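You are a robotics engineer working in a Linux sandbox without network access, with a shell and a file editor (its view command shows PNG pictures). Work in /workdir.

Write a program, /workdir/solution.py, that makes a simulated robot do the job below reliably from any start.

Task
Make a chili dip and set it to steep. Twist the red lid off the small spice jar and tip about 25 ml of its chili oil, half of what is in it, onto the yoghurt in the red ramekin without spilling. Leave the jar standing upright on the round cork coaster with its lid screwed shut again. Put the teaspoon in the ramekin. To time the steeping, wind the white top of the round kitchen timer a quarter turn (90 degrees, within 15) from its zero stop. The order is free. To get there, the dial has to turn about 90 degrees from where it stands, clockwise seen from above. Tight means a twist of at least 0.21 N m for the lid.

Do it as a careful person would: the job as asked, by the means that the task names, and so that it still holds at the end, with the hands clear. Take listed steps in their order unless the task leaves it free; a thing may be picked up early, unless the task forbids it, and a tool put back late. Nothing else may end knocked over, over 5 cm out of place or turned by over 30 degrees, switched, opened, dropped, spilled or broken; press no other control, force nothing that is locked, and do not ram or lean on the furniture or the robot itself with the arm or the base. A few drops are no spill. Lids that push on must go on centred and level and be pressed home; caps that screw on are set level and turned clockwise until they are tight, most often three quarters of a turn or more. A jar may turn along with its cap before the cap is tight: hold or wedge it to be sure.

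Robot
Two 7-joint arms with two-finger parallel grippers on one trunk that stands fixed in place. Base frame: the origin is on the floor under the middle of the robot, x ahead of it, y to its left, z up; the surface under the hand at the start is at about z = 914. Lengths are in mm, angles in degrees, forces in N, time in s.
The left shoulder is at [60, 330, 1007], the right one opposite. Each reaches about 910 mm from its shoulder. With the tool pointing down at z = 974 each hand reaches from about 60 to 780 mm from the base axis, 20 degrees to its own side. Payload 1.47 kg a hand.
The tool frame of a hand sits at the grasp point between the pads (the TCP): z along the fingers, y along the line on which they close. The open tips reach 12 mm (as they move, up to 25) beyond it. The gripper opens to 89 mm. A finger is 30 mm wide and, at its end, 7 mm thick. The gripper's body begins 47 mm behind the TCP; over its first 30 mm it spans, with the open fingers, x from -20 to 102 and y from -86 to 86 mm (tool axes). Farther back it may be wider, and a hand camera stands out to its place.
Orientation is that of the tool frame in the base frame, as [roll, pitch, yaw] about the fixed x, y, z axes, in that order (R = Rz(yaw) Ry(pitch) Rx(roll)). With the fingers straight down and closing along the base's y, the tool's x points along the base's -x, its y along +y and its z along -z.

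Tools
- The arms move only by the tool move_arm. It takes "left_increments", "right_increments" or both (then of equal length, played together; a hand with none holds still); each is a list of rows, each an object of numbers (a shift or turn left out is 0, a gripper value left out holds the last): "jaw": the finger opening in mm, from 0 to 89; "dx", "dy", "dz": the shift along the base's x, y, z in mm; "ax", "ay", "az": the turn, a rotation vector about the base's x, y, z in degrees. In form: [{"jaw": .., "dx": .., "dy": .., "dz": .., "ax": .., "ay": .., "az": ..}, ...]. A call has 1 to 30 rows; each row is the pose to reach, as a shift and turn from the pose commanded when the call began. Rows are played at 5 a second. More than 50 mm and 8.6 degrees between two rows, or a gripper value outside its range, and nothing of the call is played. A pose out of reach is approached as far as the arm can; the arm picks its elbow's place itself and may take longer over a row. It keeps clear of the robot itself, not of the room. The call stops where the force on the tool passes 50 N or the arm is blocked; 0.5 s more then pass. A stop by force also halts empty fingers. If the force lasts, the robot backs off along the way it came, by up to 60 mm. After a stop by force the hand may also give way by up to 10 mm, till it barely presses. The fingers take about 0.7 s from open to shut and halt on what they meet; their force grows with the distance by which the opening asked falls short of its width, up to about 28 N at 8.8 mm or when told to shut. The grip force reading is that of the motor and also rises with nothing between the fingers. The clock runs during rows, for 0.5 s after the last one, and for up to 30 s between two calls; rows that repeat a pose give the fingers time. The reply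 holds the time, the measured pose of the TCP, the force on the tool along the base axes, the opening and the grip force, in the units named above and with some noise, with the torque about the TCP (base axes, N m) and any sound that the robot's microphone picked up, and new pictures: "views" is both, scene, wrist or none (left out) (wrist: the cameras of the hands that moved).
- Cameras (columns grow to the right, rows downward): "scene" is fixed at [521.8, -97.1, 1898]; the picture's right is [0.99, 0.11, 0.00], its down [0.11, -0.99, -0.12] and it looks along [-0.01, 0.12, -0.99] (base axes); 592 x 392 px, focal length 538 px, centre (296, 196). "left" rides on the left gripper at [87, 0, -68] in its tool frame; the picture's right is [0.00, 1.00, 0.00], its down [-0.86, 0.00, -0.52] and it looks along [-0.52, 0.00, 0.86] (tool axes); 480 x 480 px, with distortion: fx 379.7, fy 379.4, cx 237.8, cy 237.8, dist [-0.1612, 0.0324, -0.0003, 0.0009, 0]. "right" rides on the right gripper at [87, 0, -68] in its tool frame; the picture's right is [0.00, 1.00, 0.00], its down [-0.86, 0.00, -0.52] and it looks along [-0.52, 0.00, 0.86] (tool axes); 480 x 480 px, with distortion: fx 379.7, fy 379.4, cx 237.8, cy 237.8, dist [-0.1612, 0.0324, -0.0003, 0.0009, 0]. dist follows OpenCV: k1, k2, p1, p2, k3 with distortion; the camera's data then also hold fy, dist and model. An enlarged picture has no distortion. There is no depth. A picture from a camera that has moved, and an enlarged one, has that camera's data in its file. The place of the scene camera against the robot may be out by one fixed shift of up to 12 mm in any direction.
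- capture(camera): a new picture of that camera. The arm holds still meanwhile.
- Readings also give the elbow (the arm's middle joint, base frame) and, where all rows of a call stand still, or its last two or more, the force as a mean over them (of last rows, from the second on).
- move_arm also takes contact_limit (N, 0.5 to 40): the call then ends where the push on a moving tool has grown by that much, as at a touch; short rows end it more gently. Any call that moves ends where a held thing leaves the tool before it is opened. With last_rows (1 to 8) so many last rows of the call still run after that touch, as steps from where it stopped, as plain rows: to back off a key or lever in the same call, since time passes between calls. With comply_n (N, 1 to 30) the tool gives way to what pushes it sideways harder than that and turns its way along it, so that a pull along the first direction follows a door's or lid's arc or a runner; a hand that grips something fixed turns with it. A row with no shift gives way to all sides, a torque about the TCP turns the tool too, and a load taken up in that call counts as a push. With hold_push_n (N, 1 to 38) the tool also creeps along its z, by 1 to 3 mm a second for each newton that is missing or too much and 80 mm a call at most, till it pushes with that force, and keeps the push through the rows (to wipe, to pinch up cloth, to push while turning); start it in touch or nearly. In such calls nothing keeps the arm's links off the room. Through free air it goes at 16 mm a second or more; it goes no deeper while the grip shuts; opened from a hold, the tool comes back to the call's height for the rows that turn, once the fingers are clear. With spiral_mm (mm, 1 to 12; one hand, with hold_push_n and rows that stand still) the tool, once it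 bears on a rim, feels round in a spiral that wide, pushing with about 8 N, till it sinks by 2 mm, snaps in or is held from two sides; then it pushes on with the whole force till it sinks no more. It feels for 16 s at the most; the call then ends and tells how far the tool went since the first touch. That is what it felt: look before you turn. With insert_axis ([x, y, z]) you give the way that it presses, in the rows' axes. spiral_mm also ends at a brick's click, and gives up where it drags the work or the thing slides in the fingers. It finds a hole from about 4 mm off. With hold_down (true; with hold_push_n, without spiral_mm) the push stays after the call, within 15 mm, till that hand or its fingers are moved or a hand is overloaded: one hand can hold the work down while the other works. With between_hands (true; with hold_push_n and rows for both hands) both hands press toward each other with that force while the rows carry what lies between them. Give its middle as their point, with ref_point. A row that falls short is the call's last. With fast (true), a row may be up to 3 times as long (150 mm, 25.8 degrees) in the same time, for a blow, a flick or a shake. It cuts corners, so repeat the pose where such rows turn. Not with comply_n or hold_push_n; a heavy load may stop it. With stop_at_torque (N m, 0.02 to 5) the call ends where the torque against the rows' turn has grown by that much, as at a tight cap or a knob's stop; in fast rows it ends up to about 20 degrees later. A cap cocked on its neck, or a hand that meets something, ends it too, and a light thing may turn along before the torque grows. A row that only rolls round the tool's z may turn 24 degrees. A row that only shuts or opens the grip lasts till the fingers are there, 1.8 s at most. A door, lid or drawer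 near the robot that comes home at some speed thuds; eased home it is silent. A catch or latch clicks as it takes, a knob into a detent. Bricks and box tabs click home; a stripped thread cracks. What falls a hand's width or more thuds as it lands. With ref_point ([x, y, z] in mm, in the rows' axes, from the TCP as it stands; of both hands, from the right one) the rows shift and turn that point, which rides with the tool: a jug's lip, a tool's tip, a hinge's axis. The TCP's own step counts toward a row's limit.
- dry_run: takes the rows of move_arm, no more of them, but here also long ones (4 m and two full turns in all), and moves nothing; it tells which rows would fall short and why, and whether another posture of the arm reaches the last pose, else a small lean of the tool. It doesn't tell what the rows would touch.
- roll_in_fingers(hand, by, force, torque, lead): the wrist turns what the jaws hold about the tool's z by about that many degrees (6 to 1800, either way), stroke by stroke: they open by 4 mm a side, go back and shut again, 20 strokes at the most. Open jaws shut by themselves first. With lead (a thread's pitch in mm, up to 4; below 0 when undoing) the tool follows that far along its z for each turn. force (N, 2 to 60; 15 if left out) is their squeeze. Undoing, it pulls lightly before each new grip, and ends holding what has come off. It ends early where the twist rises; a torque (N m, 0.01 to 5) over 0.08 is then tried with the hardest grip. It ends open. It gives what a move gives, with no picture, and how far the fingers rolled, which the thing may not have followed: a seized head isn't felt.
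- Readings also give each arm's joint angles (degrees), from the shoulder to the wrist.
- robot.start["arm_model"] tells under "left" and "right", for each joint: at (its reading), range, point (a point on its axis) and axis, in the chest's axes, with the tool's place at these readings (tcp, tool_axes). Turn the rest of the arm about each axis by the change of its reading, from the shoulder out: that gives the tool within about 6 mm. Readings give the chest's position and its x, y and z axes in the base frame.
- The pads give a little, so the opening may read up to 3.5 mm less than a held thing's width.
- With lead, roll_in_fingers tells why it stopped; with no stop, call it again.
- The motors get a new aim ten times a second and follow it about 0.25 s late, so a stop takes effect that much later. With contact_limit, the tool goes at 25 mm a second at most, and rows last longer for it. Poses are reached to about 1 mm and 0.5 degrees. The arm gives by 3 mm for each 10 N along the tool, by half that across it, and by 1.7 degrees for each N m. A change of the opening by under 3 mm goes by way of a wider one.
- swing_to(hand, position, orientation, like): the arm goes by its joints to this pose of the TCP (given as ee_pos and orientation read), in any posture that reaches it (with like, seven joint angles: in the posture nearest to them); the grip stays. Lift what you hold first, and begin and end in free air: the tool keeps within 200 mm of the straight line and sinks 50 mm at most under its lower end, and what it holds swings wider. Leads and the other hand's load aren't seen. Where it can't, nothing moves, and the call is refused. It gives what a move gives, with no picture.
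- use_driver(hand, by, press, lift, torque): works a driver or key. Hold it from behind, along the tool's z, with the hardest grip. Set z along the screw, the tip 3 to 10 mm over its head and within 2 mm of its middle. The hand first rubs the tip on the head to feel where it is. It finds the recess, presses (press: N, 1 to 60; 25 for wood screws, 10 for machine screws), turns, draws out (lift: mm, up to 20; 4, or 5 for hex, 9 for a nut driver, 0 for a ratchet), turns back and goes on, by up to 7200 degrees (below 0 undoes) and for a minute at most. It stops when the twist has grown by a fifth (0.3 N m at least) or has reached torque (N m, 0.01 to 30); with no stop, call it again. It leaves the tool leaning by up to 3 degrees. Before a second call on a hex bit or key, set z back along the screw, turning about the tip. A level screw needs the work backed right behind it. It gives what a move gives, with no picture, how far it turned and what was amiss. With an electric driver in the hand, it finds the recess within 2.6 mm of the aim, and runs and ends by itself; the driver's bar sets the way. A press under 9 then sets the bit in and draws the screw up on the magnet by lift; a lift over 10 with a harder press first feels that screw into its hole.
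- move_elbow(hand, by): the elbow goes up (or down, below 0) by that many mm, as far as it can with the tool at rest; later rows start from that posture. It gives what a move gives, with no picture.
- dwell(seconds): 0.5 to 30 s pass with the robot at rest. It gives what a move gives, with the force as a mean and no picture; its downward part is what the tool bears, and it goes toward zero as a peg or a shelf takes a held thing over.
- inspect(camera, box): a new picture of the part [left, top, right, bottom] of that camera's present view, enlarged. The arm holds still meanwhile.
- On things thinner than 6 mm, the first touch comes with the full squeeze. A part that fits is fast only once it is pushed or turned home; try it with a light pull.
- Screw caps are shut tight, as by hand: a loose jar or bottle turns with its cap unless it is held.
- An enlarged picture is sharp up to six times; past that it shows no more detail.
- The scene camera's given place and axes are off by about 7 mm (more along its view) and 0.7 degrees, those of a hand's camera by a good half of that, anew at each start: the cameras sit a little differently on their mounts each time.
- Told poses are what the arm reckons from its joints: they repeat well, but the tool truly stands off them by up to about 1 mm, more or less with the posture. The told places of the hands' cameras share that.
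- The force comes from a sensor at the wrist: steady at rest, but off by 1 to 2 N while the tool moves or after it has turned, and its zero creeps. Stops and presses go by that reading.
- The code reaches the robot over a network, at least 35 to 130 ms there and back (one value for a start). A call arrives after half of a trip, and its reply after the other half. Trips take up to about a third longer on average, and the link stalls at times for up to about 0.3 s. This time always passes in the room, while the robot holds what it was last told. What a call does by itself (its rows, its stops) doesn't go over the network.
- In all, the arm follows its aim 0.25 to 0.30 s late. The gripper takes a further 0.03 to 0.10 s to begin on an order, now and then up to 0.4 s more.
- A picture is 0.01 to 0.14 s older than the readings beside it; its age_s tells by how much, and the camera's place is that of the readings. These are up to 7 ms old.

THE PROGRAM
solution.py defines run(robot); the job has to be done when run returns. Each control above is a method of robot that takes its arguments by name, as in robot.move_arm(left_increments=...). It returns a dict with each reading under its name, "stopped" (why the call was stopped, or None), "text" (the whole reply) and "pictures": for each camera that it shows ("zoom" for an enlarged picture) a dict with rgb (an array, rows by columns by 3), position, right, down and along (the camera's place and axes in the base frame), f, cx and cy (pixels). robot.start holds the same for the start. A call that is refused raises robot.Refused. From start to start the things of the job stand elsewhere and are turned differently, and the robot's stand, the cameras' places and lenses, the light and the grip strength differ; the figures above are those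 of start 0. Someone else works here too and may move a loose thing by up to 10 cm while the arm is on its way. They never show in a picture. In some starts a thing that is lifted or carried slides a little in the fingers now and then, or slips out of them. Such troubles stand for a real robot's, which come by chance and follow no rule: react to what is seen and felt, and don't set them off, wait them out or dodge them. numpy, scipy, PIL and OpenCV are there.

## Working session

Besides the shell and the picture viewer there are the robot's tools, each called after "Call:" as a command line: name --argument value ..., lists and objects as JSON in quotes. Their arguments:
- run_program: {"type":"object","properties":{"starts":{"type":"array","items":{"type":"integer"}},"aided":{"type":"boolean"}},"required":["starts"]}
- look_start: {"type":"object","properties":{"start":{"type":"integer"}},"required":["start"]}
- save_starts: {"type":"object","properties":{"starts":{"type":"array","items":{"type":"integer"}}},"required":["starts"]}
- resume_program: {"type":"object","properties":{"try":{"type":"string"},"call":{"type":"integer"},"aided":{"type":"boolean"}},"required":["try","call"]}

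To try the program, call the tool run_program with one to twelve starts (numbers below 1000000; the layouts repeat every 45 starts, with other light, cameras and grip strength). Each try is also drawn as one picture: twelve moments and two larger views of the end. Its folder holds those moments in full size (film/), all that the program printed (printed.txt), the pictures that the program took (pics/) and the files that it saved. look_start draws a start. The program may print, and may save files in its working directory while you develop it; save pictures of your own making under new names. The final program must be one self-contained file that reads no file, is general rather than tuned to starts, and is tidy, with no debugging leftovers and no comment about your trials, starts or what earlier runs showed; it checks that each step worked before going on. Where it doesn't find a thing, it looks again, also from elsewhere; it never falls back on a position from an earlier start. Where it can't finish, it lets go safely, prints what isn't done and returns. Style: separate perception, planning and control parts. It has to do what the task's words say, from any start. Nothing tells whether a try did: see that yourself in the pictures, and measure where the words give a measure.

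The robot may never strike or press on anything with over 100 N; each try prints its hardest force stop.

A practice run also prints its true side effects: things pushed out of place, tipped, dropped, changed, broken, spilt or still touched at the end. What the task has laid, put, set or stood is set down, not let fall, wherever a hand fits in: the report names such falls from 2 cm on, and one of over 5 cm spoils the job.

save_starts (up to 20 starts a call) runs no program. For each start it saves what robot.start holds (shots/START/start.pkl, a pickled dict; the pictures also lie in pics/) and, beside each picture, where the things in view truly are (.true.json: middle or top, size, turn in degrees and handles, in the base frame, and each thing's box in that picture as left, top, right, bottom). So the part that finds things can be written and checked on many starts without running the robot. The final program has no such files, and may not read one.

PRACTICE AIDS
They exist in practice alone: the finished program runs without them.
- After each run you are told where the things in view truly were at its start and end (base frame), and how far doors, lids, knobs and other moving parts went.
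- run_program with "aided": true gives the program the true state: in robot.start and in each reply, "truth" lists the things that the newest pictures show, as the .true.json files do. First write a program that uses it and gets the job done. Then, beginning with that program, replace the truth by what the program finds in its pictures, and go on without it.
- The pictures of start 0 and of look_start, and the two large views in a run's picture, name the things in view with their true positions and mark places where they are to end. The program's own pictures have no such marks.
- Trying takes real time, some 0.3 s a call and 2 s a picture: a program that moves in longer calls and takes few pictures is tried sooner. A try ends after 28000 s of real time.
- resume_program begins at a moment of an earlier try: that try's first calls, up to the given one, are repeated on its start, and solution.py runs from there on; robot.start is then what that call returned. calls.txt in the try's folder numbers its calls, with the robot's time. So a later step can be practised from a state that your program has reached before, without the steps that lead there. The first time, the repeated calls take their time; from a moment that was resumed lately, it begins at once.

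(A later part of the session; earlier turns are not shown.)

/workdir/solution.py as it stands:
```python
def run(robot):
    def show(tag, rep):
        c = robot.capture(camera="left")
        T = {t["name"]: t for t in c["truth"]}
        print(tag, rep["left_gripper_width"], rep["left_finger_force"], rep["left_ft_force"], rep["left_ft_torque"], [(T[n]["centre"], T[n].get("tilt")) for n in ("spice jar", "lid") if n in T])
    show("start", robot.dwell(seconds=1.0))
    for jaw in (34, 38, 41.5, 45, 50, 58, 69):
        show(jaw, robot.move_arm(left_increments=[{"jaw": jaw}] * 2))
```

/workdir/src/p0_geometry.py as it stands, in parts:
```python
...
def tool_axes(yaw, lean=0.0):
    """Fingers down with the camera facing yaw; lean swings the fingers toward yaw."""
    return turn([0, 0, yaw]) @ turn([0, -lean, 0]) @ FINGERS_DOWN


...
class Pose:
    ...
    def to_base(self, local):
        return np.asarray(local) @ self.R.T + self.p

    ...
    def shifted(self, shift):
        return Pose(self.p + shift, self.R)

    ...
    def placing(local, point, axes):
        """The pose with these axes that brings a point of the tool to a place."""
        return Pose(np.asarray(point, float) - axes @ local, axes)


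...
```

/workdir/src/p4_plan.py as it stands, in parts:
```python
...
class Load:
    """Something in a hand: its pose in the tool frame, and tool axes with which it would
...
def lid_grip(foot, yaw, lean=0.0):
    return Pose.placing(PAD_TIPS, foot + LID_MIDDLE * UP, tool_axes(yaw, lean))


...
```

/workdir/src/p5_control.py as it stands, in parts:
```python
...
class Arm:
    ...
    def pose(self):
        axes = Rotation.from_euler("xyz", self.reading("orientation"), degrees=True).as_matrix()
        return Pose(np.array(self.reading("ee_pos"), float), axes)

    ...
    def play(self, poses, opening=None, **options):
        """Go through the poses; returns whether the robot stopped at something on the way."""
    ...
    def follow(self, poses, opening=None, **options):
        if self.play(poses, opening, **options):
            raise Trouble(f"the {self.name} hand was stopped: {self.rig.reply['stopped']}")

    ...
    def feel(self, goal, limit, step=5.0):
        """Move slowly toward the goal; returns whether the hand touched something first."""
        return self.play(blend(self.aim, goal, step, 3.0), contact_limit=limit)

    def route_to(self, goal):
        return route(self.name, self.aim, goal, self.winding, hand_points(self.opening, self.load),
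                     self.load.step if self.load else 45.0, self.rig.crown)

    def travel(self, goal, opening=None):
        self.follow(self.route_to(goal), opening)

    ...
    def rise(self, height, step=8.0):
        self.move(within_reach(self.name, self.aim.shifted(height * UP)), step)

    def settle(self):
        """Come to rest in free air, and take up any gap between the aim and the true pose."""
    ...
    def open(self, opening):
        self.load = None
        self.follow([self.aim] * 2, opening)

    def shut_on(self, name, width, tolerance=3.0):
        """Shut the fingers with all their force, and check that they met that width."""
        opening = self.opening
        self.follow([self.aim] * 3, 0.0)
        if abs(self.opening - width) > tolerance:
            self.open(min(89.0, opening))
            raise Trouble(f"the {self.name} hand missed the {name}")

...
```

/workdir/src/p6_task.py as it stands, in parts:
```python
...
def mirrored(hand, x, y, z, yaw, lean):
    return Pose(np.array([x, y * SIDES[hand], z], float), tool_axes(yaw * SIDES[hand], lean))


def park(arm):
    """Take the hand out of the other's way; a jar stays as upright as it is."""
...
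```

View /workdir/runs/024_start41/film.png

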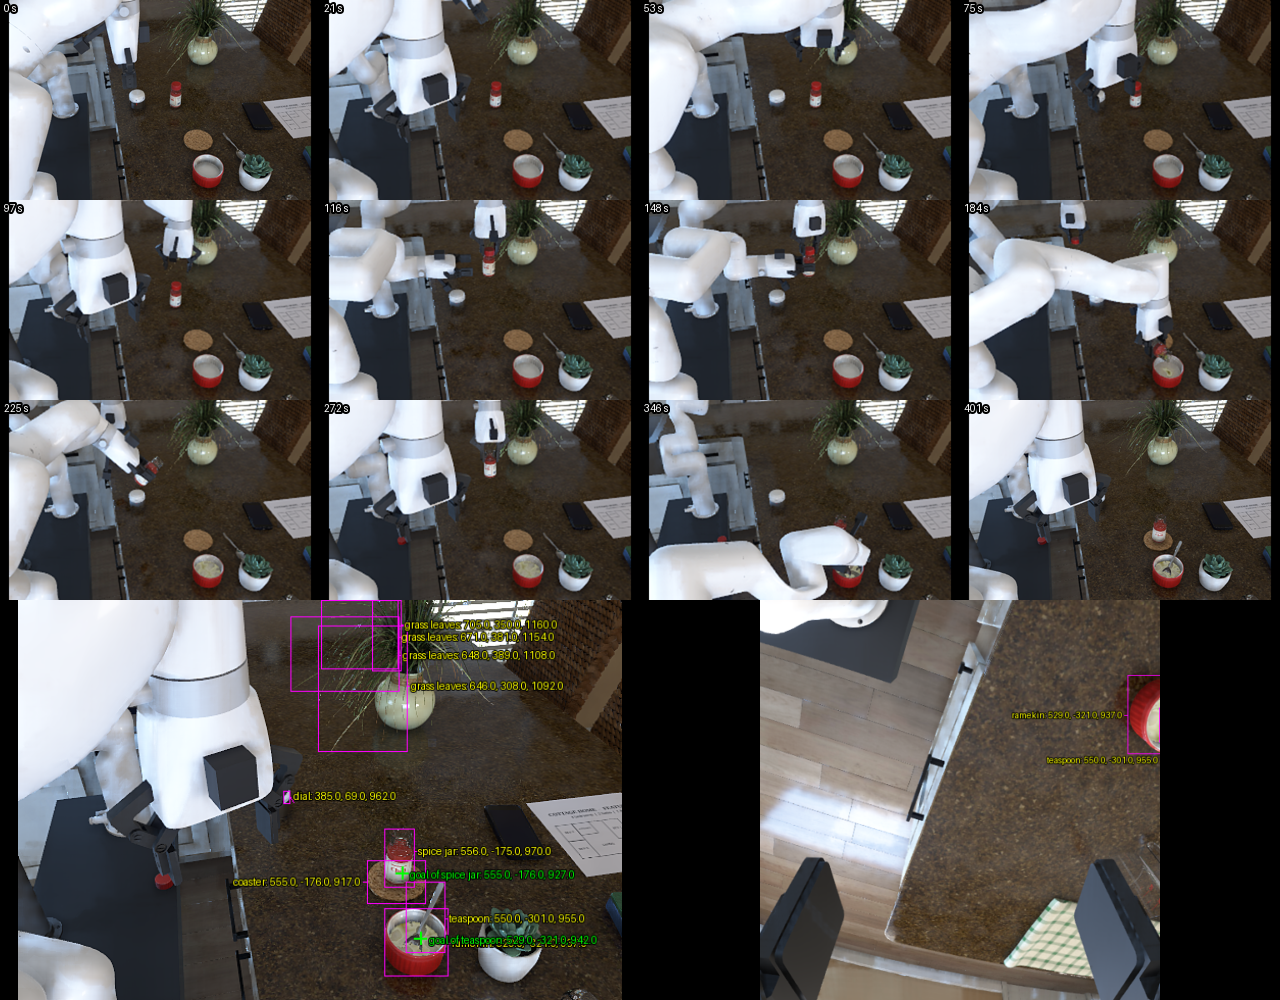

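```bash
cd /workdir && grep -n "^11[0-4] " runs/024_start41/calls.txt; cat src/p0*.py src/p1*.py src/p2*.py src/p3*.py src/p4*.py src/p5*.py > solution.py; cat >> solution.py <<'EOF'

def run(robot):
    rig = Rig(robot); arm = rig.arms["left"]
    poses = arm.route_to(lid_grip(np.array([503.0, 40, 1060]) + 100 * UP, 277.0))
    arm.load = Load("lid", Pose(np.array([0, 0, 109.0]), np.diag([1., -1, -1])), FINGERS_DOWN)
    poses = arm.route_to(lid_grip(np.array([503.0, 40, 1060]) + 100 * UP, 277.0)); arm.load = None
    for k in range(0, len(poses), 2):
        arm.play(poses[k:k + 2])
        T = {t["name"]: t for t in robot.capture(camera="scene")["truth"] + robot.capture(camera="left")["truth"]}
        print(k, arm.pose.p, arm.opening, "thud" in rig.reply["text"], T.get("lid") and (T["lid"]["centre"], T["lid"].get("tilt")))
        if arm.opening < 30: break
EOF
```

```text
110:110 229.6 s move_arm
111:111 230.7 s dwell
112:112 230.8 s capture
113:113 234.5 s move_arm
114:114 241.2 s move_arm
```

Call:
resume_program --try "024_start41" --call 111 --aided true

```text
start 41: the program ran to its end; ended at 238 s after 15 calls; force stops 0; side effects: spice jar is still touched; picture: runs/027_start41/film.png
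truly, at the start (base frame, mm): spice jar middle [534.0, 35.0, 964.0], turned -66.0 degrees; ramekin middle [529.0, -321.0, 937.0], turned 91.0 degrees; coaster middle [555.0, -176.0, 917.0], turned -49.0 degrees; teaspoon middle [661.0, -232.0, 921.0], turned -86.0 degrees; dial middle [385.0, 70.0, 962.0], turned to 0.0 degrees (shut 0.0, open 355.0); kitchen timer middle [385.0, 70.0, 931.0], turned -14.0 degrees; lid middle [534.0, 35.0, 1008.0], turned -66.0 degrees; grass leaves middle [646.0, 308.0, 1092.0], turned to 1.4 degrees (shut -85.0, open 70.0)
truly, at the end (base frame, mm): spice jar middle [506.0, 40.0, 1107.0], turned -53.0 degrees; ramekin middle [529.0, -321.0, 937.0], turned 91.0 degrees; coaster middle [555.0, -176.0, 917.0], turned -49.0 degrees; teaspoon middle [661.0, -232.0, 921.0], turned -86.0 degrees; dial middle [385.0, 70.0, 962.0], turned to 0.0 degrees (shut 0.0, open 355.0); kitchen timer middle [385.0, 70.0, 931.0], turned -14.0 degrees; lid middle [594.0, 128.0, 923.0], turned -86.0 degrees; grass leaves middle [646.0, 308.0, 1092.0], turned to 1.4 degrees (shut -85.0, open 70.0); grass leaves middle [694.0, 277.0, 1073.0], turned to 0.3 degrees (shut -85.0, open 70.0); grass leaves middle [671.0, 381.0, 1154.0], turned to 0.8 degrees (shut -85.0, open 70.0); grass leaves middle [648.0, 389.0, 1108.0], turned to 0.8 degrees (shut -85.0, open 70.0); grass leaves middle [705.0, 350.0, 1160.0], turned to 0.0 degrees (shut -85.0, open 70.0); top peninsula stack drawer middle [490.0, -60.0, 771.0], slid to 0.0 (shut 0.0, open 380.0); grass leaves middle [767.0, 277.0, 1084.0], turned to 0.1 degrees (shut -85.0, open 70.0); grass leaves middle [780.0, 283.0, 1124.0], turned to 0.2 degrees (shut -85.0, open 70.0); grass leaves middle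 [784.0, 289.0, 1118.0], turned to 0.0 degrees (shut -85.0, open 70.0)
truly, parts that move: dial turns from 0 (shut) to 355 (open) degrees: 0 at the start, 0 to 0 on the way, 0 at the end; grass leaves turns from -85 (shut) to 70 (open) degrees: 1.4 at the start, 1.4 to 1.4 on the way, 1.4 at the end; grass leaves turns from -85 (shut) to 70 (open) degrees: 0.8 at the start, 0.8 to 0.8 on the way, 0.8 at the end; grass leaves turns from -85 (shut) to 70 (open) degrees: 1.4 at the start, 0 to 1.4 on the way, 0 at the end; grass leaves turns from -85 (shut) to 70 (open) degrees: 0.3 at the start, 0.3 to 0.3 on the way, 0.3 at the end; grass leaves turns from -85 (shut) to 70 (open) degrees: 0.1 at the start, 0.1 to 0.2 on the way, 0.2 at the end; grass leaves turns from -85 (shut) to 70 (open) degrees: 0 at the start, 0 to 0 on the way, 0 at the end; grass leaves turns from -85 (shut) to 70 (open) degrees: 0 at the start, 0 to 0 on the way, 0 at the end
0 [ 344.6  322.7 1104.4] 39.2 False ([344.0, 322.0, 1090.0], 0)
2 [ 365.5  284.9 1126.4] 39.2 False ([365.0, 285.0, 1112.0], 0)
4 [ 390.6  240.7 1152.2] 39.2 False ([391.0, 241.0, 1137.0], 0)
6 [ 415.6  195.4 1178. ] 39.2 False ([415.0, 196.0, 1163.0], 0)
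8 [ 440.6  151.6 1204. ] 0.0 True ([594.0, 128.0, 923.0], 180)
```

```bash
cd /workdir && tail -2 runs/027_start41/calls.txt; cat src/p*.py > solution.py; cat >> solution.py <<'EOF'

def run(robot):
    rig = Rig(robot); arm, right = rig.arms["left"], rig.arms["right"]
    right.load = Load("open jar", JAR_IN_FINGERS, FINGERS_DOWN); park(right)
    def lid():
        T = {t["name"]: t for t in robot.capture(camera="left")["truth"]}
        print(T.get("lid") and (T["lid"]["centre"], T["lid"].get("tilt")), arm.opening)
    def views(p):
        for v in VIEWPOINTS:
            arm.travel(mirrored("left", *v), 89.0); arm.settle(); lid()
        for h in (110, 40):
            arm.travel(Pose.placing(PAD_TIPS, p + (18 + h) * UP, tool_axes(20))); arm.settle(); lid()
    p = np.array([594.0, 128.0, 914.0])
    views(p)
    # turn it over
    p0 = p.copy(); yaw = 170.0
    for h, G in ((9.0, [-9.0, 0, 20.0]), (19.5, [0.0, 0, 22.0])):
        start, end = (Pose.placing(np.array(G), p + h * UP, tool_axes(yaw, lean)) for lean in (-60, 30))
        if h < 10:
            arm.travel(start.shifted(40 * UP), 55.0)
            print("feel", arm.feel(start, 4.0))
        else:
            arm.follow([Pose.placing(np.array([-9.0, 0, 20.0]), p + 19.5 * UP, tool_axes(yaw, lean)) for lean in np.linspace(30, -60, 16)] + [start])
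        arm.shut_on("lid", 39.0); lid()
        arm.follow([Pose.placing(np.array(G), p + z * UP, tool_axes(yaw, -60)) for z in (25, 35)]
                   + [Pose.placing(np.array(G), p + 35 * UP, tool_axes(yaw, lean)) for lean in np.linspace(-60, 30, 16)])
        lid()
        print("down", arm.feel(arm.aim.shifted(-32 * UP), 2.5, 1.5), arm.aim.to_base(G) - p)
        arm.open(47.0); lid()
    arm.rise(40.0); lid()
    views(p)
EOF
```

```text
125 237.6 s capture
126 237.7 s capture
```

Call:
resume_program --try "027_start41" --call 126 --aided true

```text
start 41: the program crashed; ended at 309 s after 33 calls; force stops 0; side effects: spice jar is still touched; picture: runs/028_start41/film.png
truly, at the start (base frame, mm): spice jar middle [534.0, 35.0, 964.0], turned -66.0 degrees; ramekin middle [529.0, -321.0, 937.0], turned 91.0 degrees; coaster middle [555.0, -176.0, 917.0], turned -49.0 degrees; teaspoon middle [661.0, -232.0, 921.0], turned -86.0 degrees; dial middle [385.0, 70.0, 962.0], turned to 0.0 degrees (shut 0.0, open 355.0); kitchen timer middle [385.0, 70.0, 931.0], turned -14.0 degrees; lid middle [534.0, 35.0, 1008.0], turned -66.0 degrees; grass leaves middle [646.0, 308.0, 1092.0], turned to 1.4 degrees (shut -85.0, open 70.0)
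truly, at the end (base frame, mm): spice jar middle [343.0, -405.0, 1177.0], turned -107.0 degrees; ramekin middle [529.0, -321.0, 937.0], turned 91.0 degrees; coaster middle [555.0, -176.0, 917.0], turned -49.0 degrees; teaspoon middle [661.0, -232.0, 921.0], turned -86.0 degrees; dial middle [385.0, 70.0, 962.0], turned to 0.0 degrees (shut 0.0, open 355.0); lid middle [440.0, 152.0, 923.0], turned -142.0 degrees; kitchen timer middle [385.0, 70.0, 931.0], turned -14.0 degrees; grass leaves middle [689.0, 282.0, 1073.0], turned to 0.5 degrees (shut -85.0, open 70.0); grass leaves middle [642.0, 316.0, 1090.0], turned to 2.3 degrees (shut -85.0, open 70.0); top peninsula stack drawer middle [490.0, -60.0, 771.0], slid to 0.0 (shut 0.0, open 380.0); grass leaves middle [762.0, 277.0, 1084.0], turned to 0.2 degrees (shut -85.0, open 70.0); round vase middle [768.0, 358.0, 989.0], turned 0.0 degrees; grass leaves middle [775.0, 283.0, 1124.0], turned to 0.3 degrees (shut -85.0, open 70.0); grass leaves middle [780.0, 289.0, 1118.0], turned to 0.1 degrees (shut -85.0, open 70.0); artificial grass bunch middle [773.0, 356.0, 1141.0], turned -3.0 degrees; grass leaves middle [650.0, 397.0, 1107.0], turned to 1.0 degrees (shut -85.0, open 70.0)
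truly, parts that move: dial turns from 0 (shut) to 355 (open) degrees: 0 at the start, 0 to 0 on the way, 0 at the end; grass leaves turns from -85 (shut) to 70 (open) degrees: 1.4 at the start, 1.4 to 1.4 on the way, 1.4 at the end; grass leaves turns from -85 (shut) to 70 (open) degrees: 1.4 at the start, 0 to 7 on the way, 3 at the end; grass leaves turns from -85 (shut) to 70 (open) degrees: 0.3 at the start, 0 to 0.3 on the way, 0.3 at the end; grass leaves turns from -85 (shut) to 70 (open) degrees: 0.8 at the start, 0.8 to 0.8 on the way, 0.8 at the end; top peninsula stack drawer slides from 0 (shut) to 380 (open) mm: 0 at the start, 0 to 0 on the way, 0 at the end; grass leaves turns from -85 (shut) to 70 (open) degrees: 0.1 at the start, 0.1 to 0.2 on the way, 0.2 at the end; grass leaves turns from -85 (shut) to 70 (open) degrees: 0 at the start, 0 to 0 on the way, 0 at the end
([440.0, 152.0, 923.0], 0) 88.4
([440.0, 152.0, 923.0], 0) 88.4
([440.0, 152.0, 923.0], 0) 88.4
None 88.4
([440.0, 152.0, 923.0], 0) 88.4
([440.0, 152.0, 923.0], 0) 88.4
([440.0, 152.0, 923.0], 0) 88.4
([440.0, 152.0, 923.0], 0) 88.4
feel False
Traceback (most recent call last):
  File "solution.py", line 2044, in run
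    arm.shut_on("lid", 39.0); lid()
    ~~~~~~~~~~~^^^^^^^^^^^^^
  File "solution.py", line 1232, in shut_on
    raise Trouble(f"the {self.name} hand missed the {name}")
<run_path>.Trouble: the left hand missed the lid
```

```bash
cd /workdir && wc -l src/*.py && cat dev/build.sh && cat src/p0_geometry.py src/p1_camera.py
```

```text
  136 src/p0_geometry.py
  184 src/p1_camera.py
  262 src/p2_things.py
  109 src/p3_measure.py
  422 src/p4_plan.py
  188 src/p5_control.py
  719 src/p6_task.py
 2020 total
#!/bin/bash
cd /workdir; cat src/p*.py > solution.py; [ "$1" = final ] || cat dev/log.py "$@" >> solution.py; python3 -c "import solution"
"""Make a chili dip and set it to steep.

The left hand lifts the jar by its lid and the right hand takes it round the body. The
left hand unscrews the lid, the right hand pours, the left hand screws the lid on again
and stands the jar on the coaster. The spoon follows, and the timer comes last because
it runs down. Lengths are in mm, angles in degrees, forces in N.
"""
import functools
import itertools
import math
from dataclasses import dataclass

import cv2
import numpy as np
from scipy import ndimage
from scipy.optimize import least_squares
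from scipy.spatial import ConvexHull
from scipy.spatial.transform import Rotation

# ======================================================================================
# Geometry
# ======================================================================================

UP = np.array([0.0, 0.0, 1.0])
FINGERS_DOWN = np.diag([-1.0, 1.0, -1.0])
SIDES = {"left": 1, "right": -1}


def turn(vector):
    """The rotation matrix of a rotation vector in degrees."""
    return cv2.Rodrigues(np.radians(np.asarray(vector, float)))[0]


def turn_of(matrix):
    """The rotation vector, in degrees, of a rotation matrix."""
    return Rotation.from_matrix(matrix).as_rotvec(degrees=True)


def unit(vector):
    return np.asarray(vector, float) / np.linalg.norm(vector)


def heading(yaw):
    return np.array([math.cos(math.radians(yaw)), math.sin(math.radians(yaw)), 0.0])


def yaw_of(vector):
    return math.degrees(math.atan2(vector[1], vector[0]))


def wrap(angle):
    return (angle + 180.0) % 360.0 - 180.0


def angle_between(a, b):
    return math.degrees(math.acos(np.clip(unit(a) @ unit(b), -1.0, 1.0)))


def turn_between(a, b):
    """The shortest rotation vector that takes direction a to direction b."""
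    axis = np.cross(a, b)
    return axis / max(np.linalg.norm(axis), 1e-12) * angle_between(a, b)


def level_distance(a, b):
    return math.hypot(a[0] - b[0], a[1] - b[1])


def at_height(point, z):
    return np.array([point[0], point[1], z], float)


def tool_axes(yaw, lean=0.0):
    """Fingers down with the camera facing yaw; lean swings the fingers toward yaw."""
    return turn([0, 0, yaw]) @ turn([0, -lean, 0]) @ FINGERS_DOWN


@dataclass
class Pose:
    p: np.ndarray
    R: np.ndarray

    def to_base(self, local):
        return np.asarray(local) @ self.R.T + self.p

    def to_local(self, point):
        return (np.asarray(point) - self.p) @ self.R

    def shifted(self, shift):
        return Pose(self.p + shift, self.R)

    def advanced(self, distance):
        return self.shifted(self.R[:, 2] * distance)

    def rolled(self, angle):
        return Pose(self.p, self.R @ turn([0, 0, angle]))

    def swung(self, rotation):
        return Pose(self.p, turn(rotation) @ self.R)

    def carrying(self, inner):
        """The pose of something that has the inner pose in this frame."""
        return Pose(self.to_base(inner.p), self.R @ inner.R)

    def seeing(self, outer):
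        """The pose, in this frame, of something that has the outer pose."""
        return Pose(self.to_local(outer.p), self.R.T @ outer.R)

    @property
    def yaw(self):
        """Where the camera faces once the fingers are swung back to straight down."""
        return yaw_of(-(turn(turn_between(self.R[:, 2], -UP)) @ self.R)[:, 0])

    @property
    def swing(self):
        """The rotation vector that swings the fingers from straight down, before the yaw."""
        return turn([0, 0, -self.yaw]) @ turn_between(-UP, self.R[:, 2])

    def is_near(self, other, distance, angle):
        return (np.linalg.norm(self.p - other.p) <= distance
                and np.linalg.norm(turn_of(self.R @ other.R.T)) <= angle)

    @staticmethod
    def placing(local, point, axes):
        """The pose with these axes that brings a point of the tool to a place."""
        return Pose(np.asarray(point, float) - axes @ local, axes)


def blend(a, b, step, angle_step):
    """Evenly spaced poses after a, up to and with b."""
    rotation = turn_of(b.R @ a.R.T)
    count = max(1, math.ceil(max(np.linalg.norm(b.p - a.p) / step,
                                 np.linalg.norm(rotation) / angle_step)))
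    return [Pose(a.p + (b.p - a.p) * k / count, turn(rotation * k / count) @ a.R)
            for k in range(1, count + 1)]


# ======================================================================================
# Perception: cameras
# ======================================================================================

COUNTER_Z = 914.0
WORK_AREA = ((180.0, 940.0), (-560.0, 560.0))
THING_AREA = ((230.0, 880.0), (-500.0, 530.0))


def ramp(values, low, high):
    return np.clip((values - low) / (high - low), 0.0, 1.0)


class View:
    """A picture from a hand's camera. The mount is the camera's measured error: a shift and
    a rotation vector along its own axes. The tint is the counter's colour in that camera.
    Each blocker holds the corners of something in the way: a finger or what it holds."""

    def __init__(self, picture, camera, mount=None, tint=None, blockers=()):
        self.picture, self.camera, self.rgb = picture, camera, picture["rgb"]
        self.tint, self.blockers = tint, blockers
        told = np.column_stack([picture["right"], picture["down"], picture["along"]])
        mount = np.zeros(6) if mount is None else mount
        self.position = np.asarray(picture["position"], float) + told @ mount[:3]
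        self.axes = told @ turn(mount[3:])
        self.focal = np.array([picture["f"], picture.get("fy", picture["f"])], float)
        self.centre = np.array([picture["cx"], picture["cy"]], float)
        self.lens = np.asarray(picture.get("dist", np.zeros(5)), float)
        self.size = np.array(self.rgb.shape[1::-1])

    def calibrated(self, mount, tint=None):
        return View(self.picture, self.camera, mount, tint, self.blockers)

    def blocked(self):
        mask = np.zeros(self.rgb.shape[:2], np.uint8)
        for corners in self.blockers:
            cv2.fillConvexPoly(mask, cv2.convexHull(self.project(corners).astype(np.int32)), 255)
        return cv2.dilate(mask, np.ones((21, 21), np.uint8))

    def colours(self):
        """How much each pixel looks like each material, from 0 to 1."""
        def shades(blur):
            smooth = cv2.GaussianBlur(self.rgb.astype(np.float32), (0, 0), blur)
            red, green, blue = np.moveaxis(np.log((smooth + 8) / (self.tint + 8)), -1, 0)
            return green, red - green, blue - green

        light, warm, cool = shades(0.6)
        maps = {"red": ramp(warm, 0.25, 0.6),
                "white": ramp(light, 0.4, 0.8) * ramp(warm, 0.3, 0.0) * ramp(cool, -0.1, 0.05),
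                "steel": np.maximum(ramp(light, 0.25, 0.7), ramp(cool - warm, 0.15, 0.35))}
        maps["jar"] = np.maximum(maps["red"], maps["white"])
        maps["oil"] = np.maximum(ramp(light, 0.35, -0.15), ramp(warm, 0.1, 0.3))
        maps["leaves"] = cv2.blur(ramp(warm, -0.08, -0.2) * ramp(cool, 0.12, 0.02), (25, 25))
        light, warm, cool = shades(1.5)
        maps["cork"] = (ramp(light, 0.25, 0.6) * ramp(cool, 0.08, 0.0)
                        * ramp(warm, 0.35, 0.2) * ramp(warm, -0.15, -0.07))
        maps["counter"] = (ramp(np.abs(light), 0.6, 0.35) * ramp(np.abs(warm), 0.25, 0.12)
                           * ramp(np.abs(cool), 0.3, 0.18))
        return {name: image.astype(np.float32) for name, image in maps.items()}

    def project(self, points):
        """Pixels of points; those behind or far beside the camera land outside."""
        local = (np.asarray(points, float) - self.position) @ self.axes
        depth = np.maximum(local[..., 2], 1.0)
        x = np.clip(local[..., 0] / depth, -1.3, 1.3)
        y = np.clip(local[..., 1] / depth, -1.3, 1.3)
        k1, k2, p1, p2, k3 = self.lens
        r2 = x * x + y * y
        radial = 1 + r2 * (k1 + r2 * (k2 + r2 * k3))
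        pixels = np.stack([x * radial + 2 * p1 * x * y + p2 * (r2 + 2 * x * x),
                           y * radial + 2 * p2 * x * y + p1 * (r2 + 2 * y * y)], -1)
        return np.where(local[..., 2:] > 1.0, pixels * self.focal + self.centre, -1e3)

    def local_rays(self, pixels):
        pixels = np.asarray(pixels, float)
        flat = ((pixels - self.centre) / self.focal).reshape(-1, 1, 2)
        ideal = cv2.undistortPoints(flat, np.eye(3), self.lens).reshape(pixels.shape)
        return np.concatenate([ideal, np.ones(pixels.shape[:-1] + (1,))], -1)

    def on_level(self, pixels, z):
        """Where the rays through these pixels meet the level plane at height z."""
        rays = self.local_rays(pixels) @ self.axes.T
        return self.position + rays * (z - self.position[2]) / np.minimum(rays[..., 2:], -1e-3)

    def mm_per_pixel(self, point):
        return np.linalg.norm(np.asarray(point) - self.position) / self.focal[0]

    def inside(self, pixels, margin=1.0):
        return np.all((pixels >= margin) & (pixels <= self.size - 1 - margin), axis=-1)

    def clear(self, pixels):
        """Whether pixels are in the picture with nothing of the hand's in the way."""
        return self.inside(pixels) & (sample(self.blocked, pixels) == 0)

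    def read(self, colour, points):
        """A colour map's values at these points, and which of the points are in view."""
        pixels = self.project(points)
        return sample(self.colours[colour], pixels), self.clear(pixels)


def sample(image, pixels):
    grid = np.asarray(pixels, np.float32).reshape(-1, pixels.shape[-2], 2)
    values = cv2.remap(image, grid, None, cv2.INTER_LINEAR, borderMode=cv2.BORDER_REPLICATE)
    return values.reshape(pixels.shape[:-1] + image.shape[2:])


def level_grid(area, z, cell):
    """Points of a level plane; the first index runs along x and the second along y."""
    x, y = np.meshgrid(np.arange(*area[0], cell), np.arange(*area[1], cell), indexing="ij")
    return np.stack([x, y, np.full_like(x, z)], -1)


def counter_tint(views):
    """The usual colour of the counter in these views of one camera."""
    grid = level_grid(THING_AREA, COUNTER_Z, 8.0)
    projected = [(view, view.project(grid)) for view in views]
    return np.median(np.concatenate([sample(view.rgb, pixels)[view.clear(pixels)]
                                     for view, pixels in projected]), 0).astype(np.float32)


def counter_texture(view, grid):
    """The fine pattern of the picture laid onto the counter's plane, and where it is sharp."""
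    pixels = view.project(grid)
    grey = np.log(view.rgb.astype(np.float32).mean(2) + 20)
    flat = sample(grey, pixels)
    pattern = cv2.GaussianBlur(flat, (0, 0), 0.8) - cv2.GaussianBlur(flat, (0, 0), 3.0)
    sight = view.position - grid
    steep = sight[..., 2] > 0.5 * np.linalg.norm(sight, axis=-1)
    return pattern, view.clear(pixels) & steep


def parabola_peak(before, at, after):
    return 0.5 * (before - after) / np.minimum(before - 2 * at + after, -1e-9)


def match_counter(views, cell=1.25, half=14, reach=13, spacing=30):
    """Spots of the counter seen in two views: (view, view, pixels, pixels) for each pair."""
    grid = level_grid(WORK_AREA, COUNTER_Z, cell)
    textures = [counter_texture(view, grid) for view in views]
    wide = half + reach
    kernel = np.ones((2 * wide + 1,) * 2, np.uint8)
    usable = [cv2.erode(seen.astype(np.uint8), kernel, borderValue=0) for _, seen in textures]
    pairs = []
    for a, b in itertools.combinations(range(len(views)), 2):
        first, second = [], []
        for i, j in np.argwhere((usable[a] & usable[b])[::spacing, ::spacing]) * spacing:
            score = cv2.matchTemplate(
                textures[b][0][i - wide:i + wide + 1, j - wide:j + wide + 1],
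                textures[a][0][i - half:i + half + 1, j - half:j + half + 1],
                cv2.TM_CCOEFF_NORMED)
            u, v = np.unravel_index(score.argmax(), score.shape)
            if score[u, v] > 0.5 and 0 < u < 2 * reach and 0 < v < 2 * reach:
                shift = np.array([u - reach + parabola_peak(*score[u - 1:u + 2, v]),
                                  v - reach + parabola_peak(*score[u, v - 1:v + 2]), 0.0])
                first.append(grid[i, j])
                second.append(grid[i, j] + shift * cell)
        if len(first) >= 5:
            pairs.append((a, b, views[a].project(first), views[b].project(second)))
    return pairs


def calibrate_mounts(views):
    """The mount errors of both hand cameras that make their views of the counter agree."""
    pairs = match_counter(views)
    prior = np.tile([4.0, 4.0, 4.0, 0.5, 0.5, 0.5], 2)

    def mounts_of(values):
        return {"left": values[:6], "right": values[6:]}

    def disagreement(values):
        mounts = mounts_of(values)
        placed = [view.calibrated(mounts[view.camera]) for view in views]
        gaps = [(placed[a].on_level(first, COUNTER_Z) - placed[b].on_level(second, COUNTER_Z))
                [:, :2].ravel() for a, b, first, second in pairs]
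        return np.concatenate(gaps + [values / prior])

    values = np.zeros(12)
    for scale in (4.0, 0.7):
        values = least_squares(disagreement, values, loss="cauchy", f_scale=scale).x
    return mounts_of(values)
```

```bash
cd /workdir && cat src/p2_things.py
```

```text
# ======================================================================================
# Perception: the things of the job
# ======================================================================================

JAR_RADIUS, JAR_LIP, JAR_TOP = 21.5, 100.0, 103.0
LID_RADIUS, LID_FOOT, LID_MIDDLE, NECK_RADIUS = 19.5, 85.0, 94.0, 16.5
RAMEKIN_RADIUS, RAMEKIN_INSIDE, RAMEKIN_TOP = 45.0, 37.5, 46.0
TIMER_RADIUS, DIAL_FOOT, TIMER_TOP = 31.0, 34.0, 62.0
COASTER_RADIUS, COASTER_TOP = 50.0, 6.0
JAR_RINGS = ((3, JAR_RADIUS), (72, JAR_RADIUS), (JAR_TOP - 0.5, LID_RADIUS))
JAR_WHEN_LYING = Pose(JAR_RADIUS * UP, turn([0, 90, 0]))
# Along the spoon from its middle toward the bowl: place, half width, height.
SPOON_PROFILE = np.array([(-70, 2, 2), (-66, 5.2, 2), (-45, 5, 3.5), (-20, 3.8, 7.5),
                          (0, 2.7, 11), (18, 2.5, 13), (25, 5, 12), (34, 12, 11),
                          (46, 14.5, 11), (58, 12.5, 11), (66, 8, 11), (70, 2, 11)], float)
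NEAR_SIDE, FAR_SIDE = (-45, -15, 15, 45), (100, 140, 180, 220, 260)
FLANKS, ALL_ROUND = (90, 270), (0, 60, 120, 180, 240, 300)


@dataclass(frozen=True, eq=False)
class Patch:
    """Spots on or beside a thing that show a colour, or that do not."""
    colour: str
    shown: bool
    spots: np.ndarray


@dataclass(frozen=True, eq=False)
class Thing:
    """A thing's looks. Its frame lies on what it rests on; the x of a round thing faces the
    camera. outline(view, pose) gives the line, in that frame, where its colour ends."""
    name: str
    is_round: bool
    patches: tuple
    colour: str
    outline: object
    reaches: tuple = (7.0, 4.0, 2.0)


def around(radii, heights, bearings):
    return np.array([radius * heading(bearing) + height * UP
                     for radius in radii for height in heights for bearing in bearings])


def lattice(*axes):
    return np.array(list(itertools.product(*axes)), float)


def along_spoon(places, widths, beyond=0.0):
    """Spots at these places along the spoon, at shares of its half width and a bit beyond."""
    half, height = (np.interp(places, SPOON_PROFILE[:, 0], SPOON_PROFILE[:, k]) for k in (1, 2))
    return np.concatenate([np.column_stack([places, share * (half + beyond), height])
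                           for share in widths])


def resampled(corners, spacing=2.5):
    corners = np.vstack([corners, corners[:1]])
    travelled = np.r_[0, np.cumsum(np.linalg.norm(np.diff(corners, axis=0), axis=1))]
    stops = np.arange(0, travelled[-1] - spacing / 2, spacing)
    return np.stack([np.interp(stops, travelled, values) for values in corners.T], -1)


def ring_outline(rings, frame=Pose(np.zeros(3), np.eye(3))):
    """The outline of rings (height, radius) round the z of a frame within the thing."""
    points = frame.to_base(np.concatenate(
        [around([radius], [height], range(0, 360, 6)) for height, radius in rings]))

    def outline(view, pose):
        local = (pose.to_base(points) - view.position) @ view.axes
        flat = (1000 * local[:, :2] / np.maximum(local[:, 2:], 1.0)).astype(np.float32)
        return resampled(points[cv2.convexHull(flat, returnPoints=False).ravel()])
    return outline


def spoon_outline(view, pose):
    return resampled(np.vstack([SPOON_PROFILE, SPOON_PROFILE[::-1] * [1, -1, 1]]))


JAR = Thing("jar", True, (
    Patch("red", True, around((5, 14), [JAR_TOP], ALL_ROUND)),
    Patch("red", False, around([26], [JAR_TOP], FAR_SIDE)),
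    Patch("jar", True, around([19], (15, 35, 55), (-30, 0, 30))),
    Patch("red", False, around([29], (20, 45, 70, 95), FLANKS))),
    "jar", ring_outline(JAR_RINGS))
LYING_JAR = Thing("jar", False, (
    Patch("red", True, lattice((89, 94, 99), (-12, 0, 12), [JAR_RADIUS + 8])),
    Patch("jar", True, lattice((8, 18, 24, 30, 45, 62), (-15, 0, 15), [JAR_RADIUS + 5])),
    Patch("red", False, lattice((10, 40, 65, 78, 95), (-31, 31), [JAR_RADIUS])),
    Patch("red", False, lattice((-20, 123), (-10, 10), [JAR_RADIUS])),
    Patch("jar", False, lattice((77, 80), (-19, 0, 19), [JAR_RADIUS + 5]))),
    "jar", ring_outline(JAR_RINGS, JAR_WHEN_LYING))
RAMEKIN = Thing("ramekin", True, (
    Patch("white", True, around((36, 39), [RAMEKIN_TOP], FAR_SIDE)),
    Patch("red", False, around((12, 36), [RAMEKIN_TOP], ALL_ROUND)),
    Patch("red", True, around([44], (15, 24, 33), NEAR_SIDE)),
    Patch("white", False, around([50], [RAMEKIN_TOP], ALL_ROUND))),
    "white", ring_outline([(RAMEKIN_TOP, 43.5)]))
TIMER = Thing("timer", True, (
    Patch("white", True, around((8, 22), [TIMER_TOP - 2], ALL_ROUND)),
    Patch("white", False, around([37], [TIMER_TOP - 6], FAR_SIDE)),
    Patch("jar", False, around([37], [DIAL_FOOT - 6], NEAR_SIDE + FLANKS)),
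    Patch("white", True, around([27], [TIMER_TOP - 12], NEAR_SIDE + FLANKS))),
    "white", ring_outline([(DIAL_FOOT, TIMER_RADIUS), (53, TIMER_RADIUS), (TIMER_TOP, 24)]))
COASTER = Thing("coaster", True, (
    Patch("cork", True, around((15, 30), [COASTER_TOP], ALL_ROUND)),
    Patch("cork", True, around([43], [COASTER_TOP], NEAR_SIDE + FAR_SIDE)),
    Patch("cork", False, around([58], [COASTER_TOP], NEAR_SIDE + FAR_SIDE))),
    "cork", ring_outline([(COASTER_TOP - 1, COASTER_RADIUS)]))
SPOON = Thing("teaspoon", False, (
    Patch("steel", True, along_spoon((36, 46, 58), (-0.6, 0, 0.6))),
    Patch("steel", True, along_spoon(np.arange(-62, 20, 9), [0])),
    Patch("steel", False, along_spoon(np.arange(-62, 12, 12), [1], 7)),
    Patch("steel", False, along_spoon(np.arange(-62, 12, 12), [-1], 7)),
    Patch("steel", False, np.vstack([along_spoon((30, 46, 62), (-1, 1), 10),
                                     along_spoon((-78, 79), [0])]))),
    "steel", spoon_outline, (3.5, 2.5, 2.0))
# As the camera of the hand that holds them sees them: the jar from below, the lid from above.
HELD_JAR = Thing("jar", True, (), "oil",
                 ring_outline([(0, 15), (0.5, 17.3), (1.8, 19.2), (3.7, 20.5), (6, 21), (72, 21)]),
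                 (12.0, 6.0, 3.0, 1.5, 0.8))
HELD_LID = Thing("lid", True, (), "red",
                 ring_outline([(LID_FOOT, 18.85), (JAR_TOP - 0.5, 18.85)]), (9.0, 5.0, 2.5, 1.5))


def likeness(thing, view, feet, ahead=None):
    """How well the view shows the thing at each foot, and how much of it is in view."""
    if thing.is_round:
        ahead = (view.position - feet) * [1, 1, 0]
        ahead /= np.maximum(np.linalg.norm(ahead, axis=1, keepdims=True), 1e-6)
    frames = np.stack([ahead, np.cross(UP, ahead), np.broadcast_to(UP, ahead.shape)], 1)
    fit, share = np.ones(len(feet)), np.ones(len(feet))
    for patch in thing.patches:
        values, seen = view.read(patch.colour, feet[:, None] + patch.spots @ frames)
        agree = values if patch.shown else 1 - values
        fit *= ((agree * seen).sum(1) + 0.1) / (seen.sum(1) + 0.2)
        share = np.minimum(share, seen.mean(1))
    return fit, share


def joint_likeness(thing, views, feet, ahead):
    """The likeness over all views, of which those that show more of the thing count more."""
    total, weights = np.zeros(len(feet)), np.full(len(feet), 0.25)
    for view in views:
        near = view.inside(view.project(feet + thing.patches[0].spots[0, 2] * UP), -60)
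        if near.any():
            fit, share = likeness(thing, view, feet[near], ahead[near])
            weight = share ** 2 * (0.3 + fit)
            total[near] += fit * weight
            weights[near] += weight
    return total / weights


def find_edges(view, colour, points, reach):
    """Where a colour ends near each point of an outline: the pixel, the outward direction,
    whether the colour does end there, and whether that can be seen."""
    pixels = view.project(points)
    tangents = np.roll(pixels, -1, 0) - np.roll(pixels, 1, 0)
    normals = tangents[:, ::-1] * [1, -1] / (np.linalg.norm(tangents, axis=1)[:, None] + 1e-9)
    normals *= np.sign(((pixels - pixels.mean(0)) * normals).sum())
    span = max(2.5, reach / view.mm_per_pixel(points.mean(0)))
    lines = pixels[:, None] + normals[:, None] * np.linspace(-span, span, 16)[:, None]
    values = sample(view.colours[colour], lines)
    inner, outer = values[:, :3].mean(1), values[:, -3:].mean(1)
    seen = view.clear(lines).all(1)
    filled = np.clip((values - outer[:, None]) / np.maximum(inner - outer, 0.1)[:, None], 0, 1)
    edges = pixels + normals * span * (2 * filled.mean(1) - 1)[:, None]
    return edges, normals, seen & (inner - outer > 0.45), seen


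def fit_outline(thing, views, placed, slack):
    """Adjust the values that place a thing until its outline lies on its colour's edges.
    placed(values) gives its pose, and slack tells how far from zero each value may be.
    Returns the pose and the share of the outline in view that agrees with it."""
    values, agreed = np.zeros(len(slack)), 0.0
    for reach in thing.reaches:
        pose, sightings, in_view = placed(values), [], 0
        for view in views:
            points = thing.outline(view, pose)
            edges, normals, found, seen = find_edges(view, thing.colour, pose.to_base(points),
                                                     reach)
            in_view += seen.sum()
            if found.sum() >= 5:
                scale = view.mm_per_pixel(pose.to_base(points.mean(0)))
                sightings.append((view, points[found], edges[found], normals[found] * scale))
        if not sightings:
            return pose, 0.0

        def gaps(trial):
            moved = placed(trial)
            misses = [((view.project(moved.to_base(points)) - edges) * normals).sum(1)
                      for view, points, edges, normals in sightings]
            return np.concatenate(misses + [trial / slack])

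        result = least_squares(gaps, values, loss="cauchy", f_scale=reach / 3, x_scale=slack,
                               max_nfev=12)
        values = result.x
        agreed = (np.abs(result.fun[:-len(slack)]) < 1.5).sum() / max(in_view, 30)
    return placed(values), agreed


def guesses_for(thing, views, area, floor):
    """Feet and headings at which the thing's first patch would fall on its colour."""
    first, cell = thing.patches[0], 4.0
    middle = first.spots.mean(0) * ([0, 0, 1] if thing.is_round else 1)
    size = 2 * round(np.linalg.norm(first.spots - middle, axis=1).max() / cell) + 1
    grid = level_grid(area, floor, cell)
    filled, counted = np.zeros(grid.shape[:2]), np.full(grid.shape[:2], 0.2)
    for view in views:
        values, seen = view.read(first.colour, grid + middle[2] * UP)
        filled += cv2.blur((values * seen).astype(np.float32), (size, size))
        counted += seen
    filled /= counted
    if thing.is_round:
        feet = grid[filled > 0.15][:30000]
        return feet, np.tile(heading(0), (len(feet), 1))
    apart = filled - cv2.blur(filled, (3 * size,) * 2)
    peaks = (apart >= ndimage.maximum_filter(apart, 5) - 0.06) & (apart > 0.12)
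    places = grid[peaks][np.argsort(-apart[peaks])[:400]]
    ahead = np.tile([heading(yaw) for yaw in range(0, 360, 5)], (len(places), 1))
    return np.repeat(places, 72, 0) - middle[0] * ahead, ahead


def refit(thing, views, place):
    """The thing's pose fitted near a place, and the share of its outline that agrees."""
    def placed(values):
        return Pose(place.p + at_height(values, 0), turn([0, 0, values[2:].sum()]) @ place.R)
    return fit_outline(thing, views, placed, np.full(2 if thing.is_round else 3, 5.0))


def refit_held(thing, view, tool, held):
    """The pose in the tool frame of a thing that may have slid along the pads, or None. The
    slide along the line of sight shows poorly and counts by half."""
    def fit_from(start):
        return fit_outline(thing, [view], lambda values: tool.carrying(start.shifted(values)),
                           np.array([8.0, 1.0, 8.0]))

    pose, agreed = max((fit_from(held.shifted([slide, 0.0, 0.0])) for slide in (0.0, -7.0, 7.0)),
                       key=lambda fit: fit[1])
    sight = unit(pose.to_base(thing.outline(view, pose).mean(0)) - view.position) @ tool.R
    slide = (tool.to_local(pose.p) - held.p) * [1, 0, 1]
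    return held.shifted(slide - 0.5 * (slide @ sight) * sight) if agreed > 0.3 else None


def find(thing, views, area=THING_AREA, floor=COUNTER_Z):
    """The pose of the thing where the views show it, or None."""
    feet, ahead = guesses_for(thing, views, area, floor)
    scores = joint_likeness(thing, views, feet, ahead)
    best, best_score = None, 0.13
    for _ in range(3):
        if len(scores) == 0 or scores.max() < 0.15:
            break
        foot, direction = feet[scores.argmax()], ahead[scores.argmax()]
        scores[np.linalg.norm(feet - foot, axis=1) < 25] = 0
        useful = [view for view in views
                  if np.prod(likeness(thing, view, foot[None], direction[None])) > 0.1]
        pose, agreed = refit(thing, useful, Pose(foot, turn([0, 0, yaw_of(direction)])))
        score = agreed * joint_likeness(thing, views, pose.p[None], pose.R.T[:1])[0]
        if score > best_score:
            best, best_score = pose, score
    return best
```

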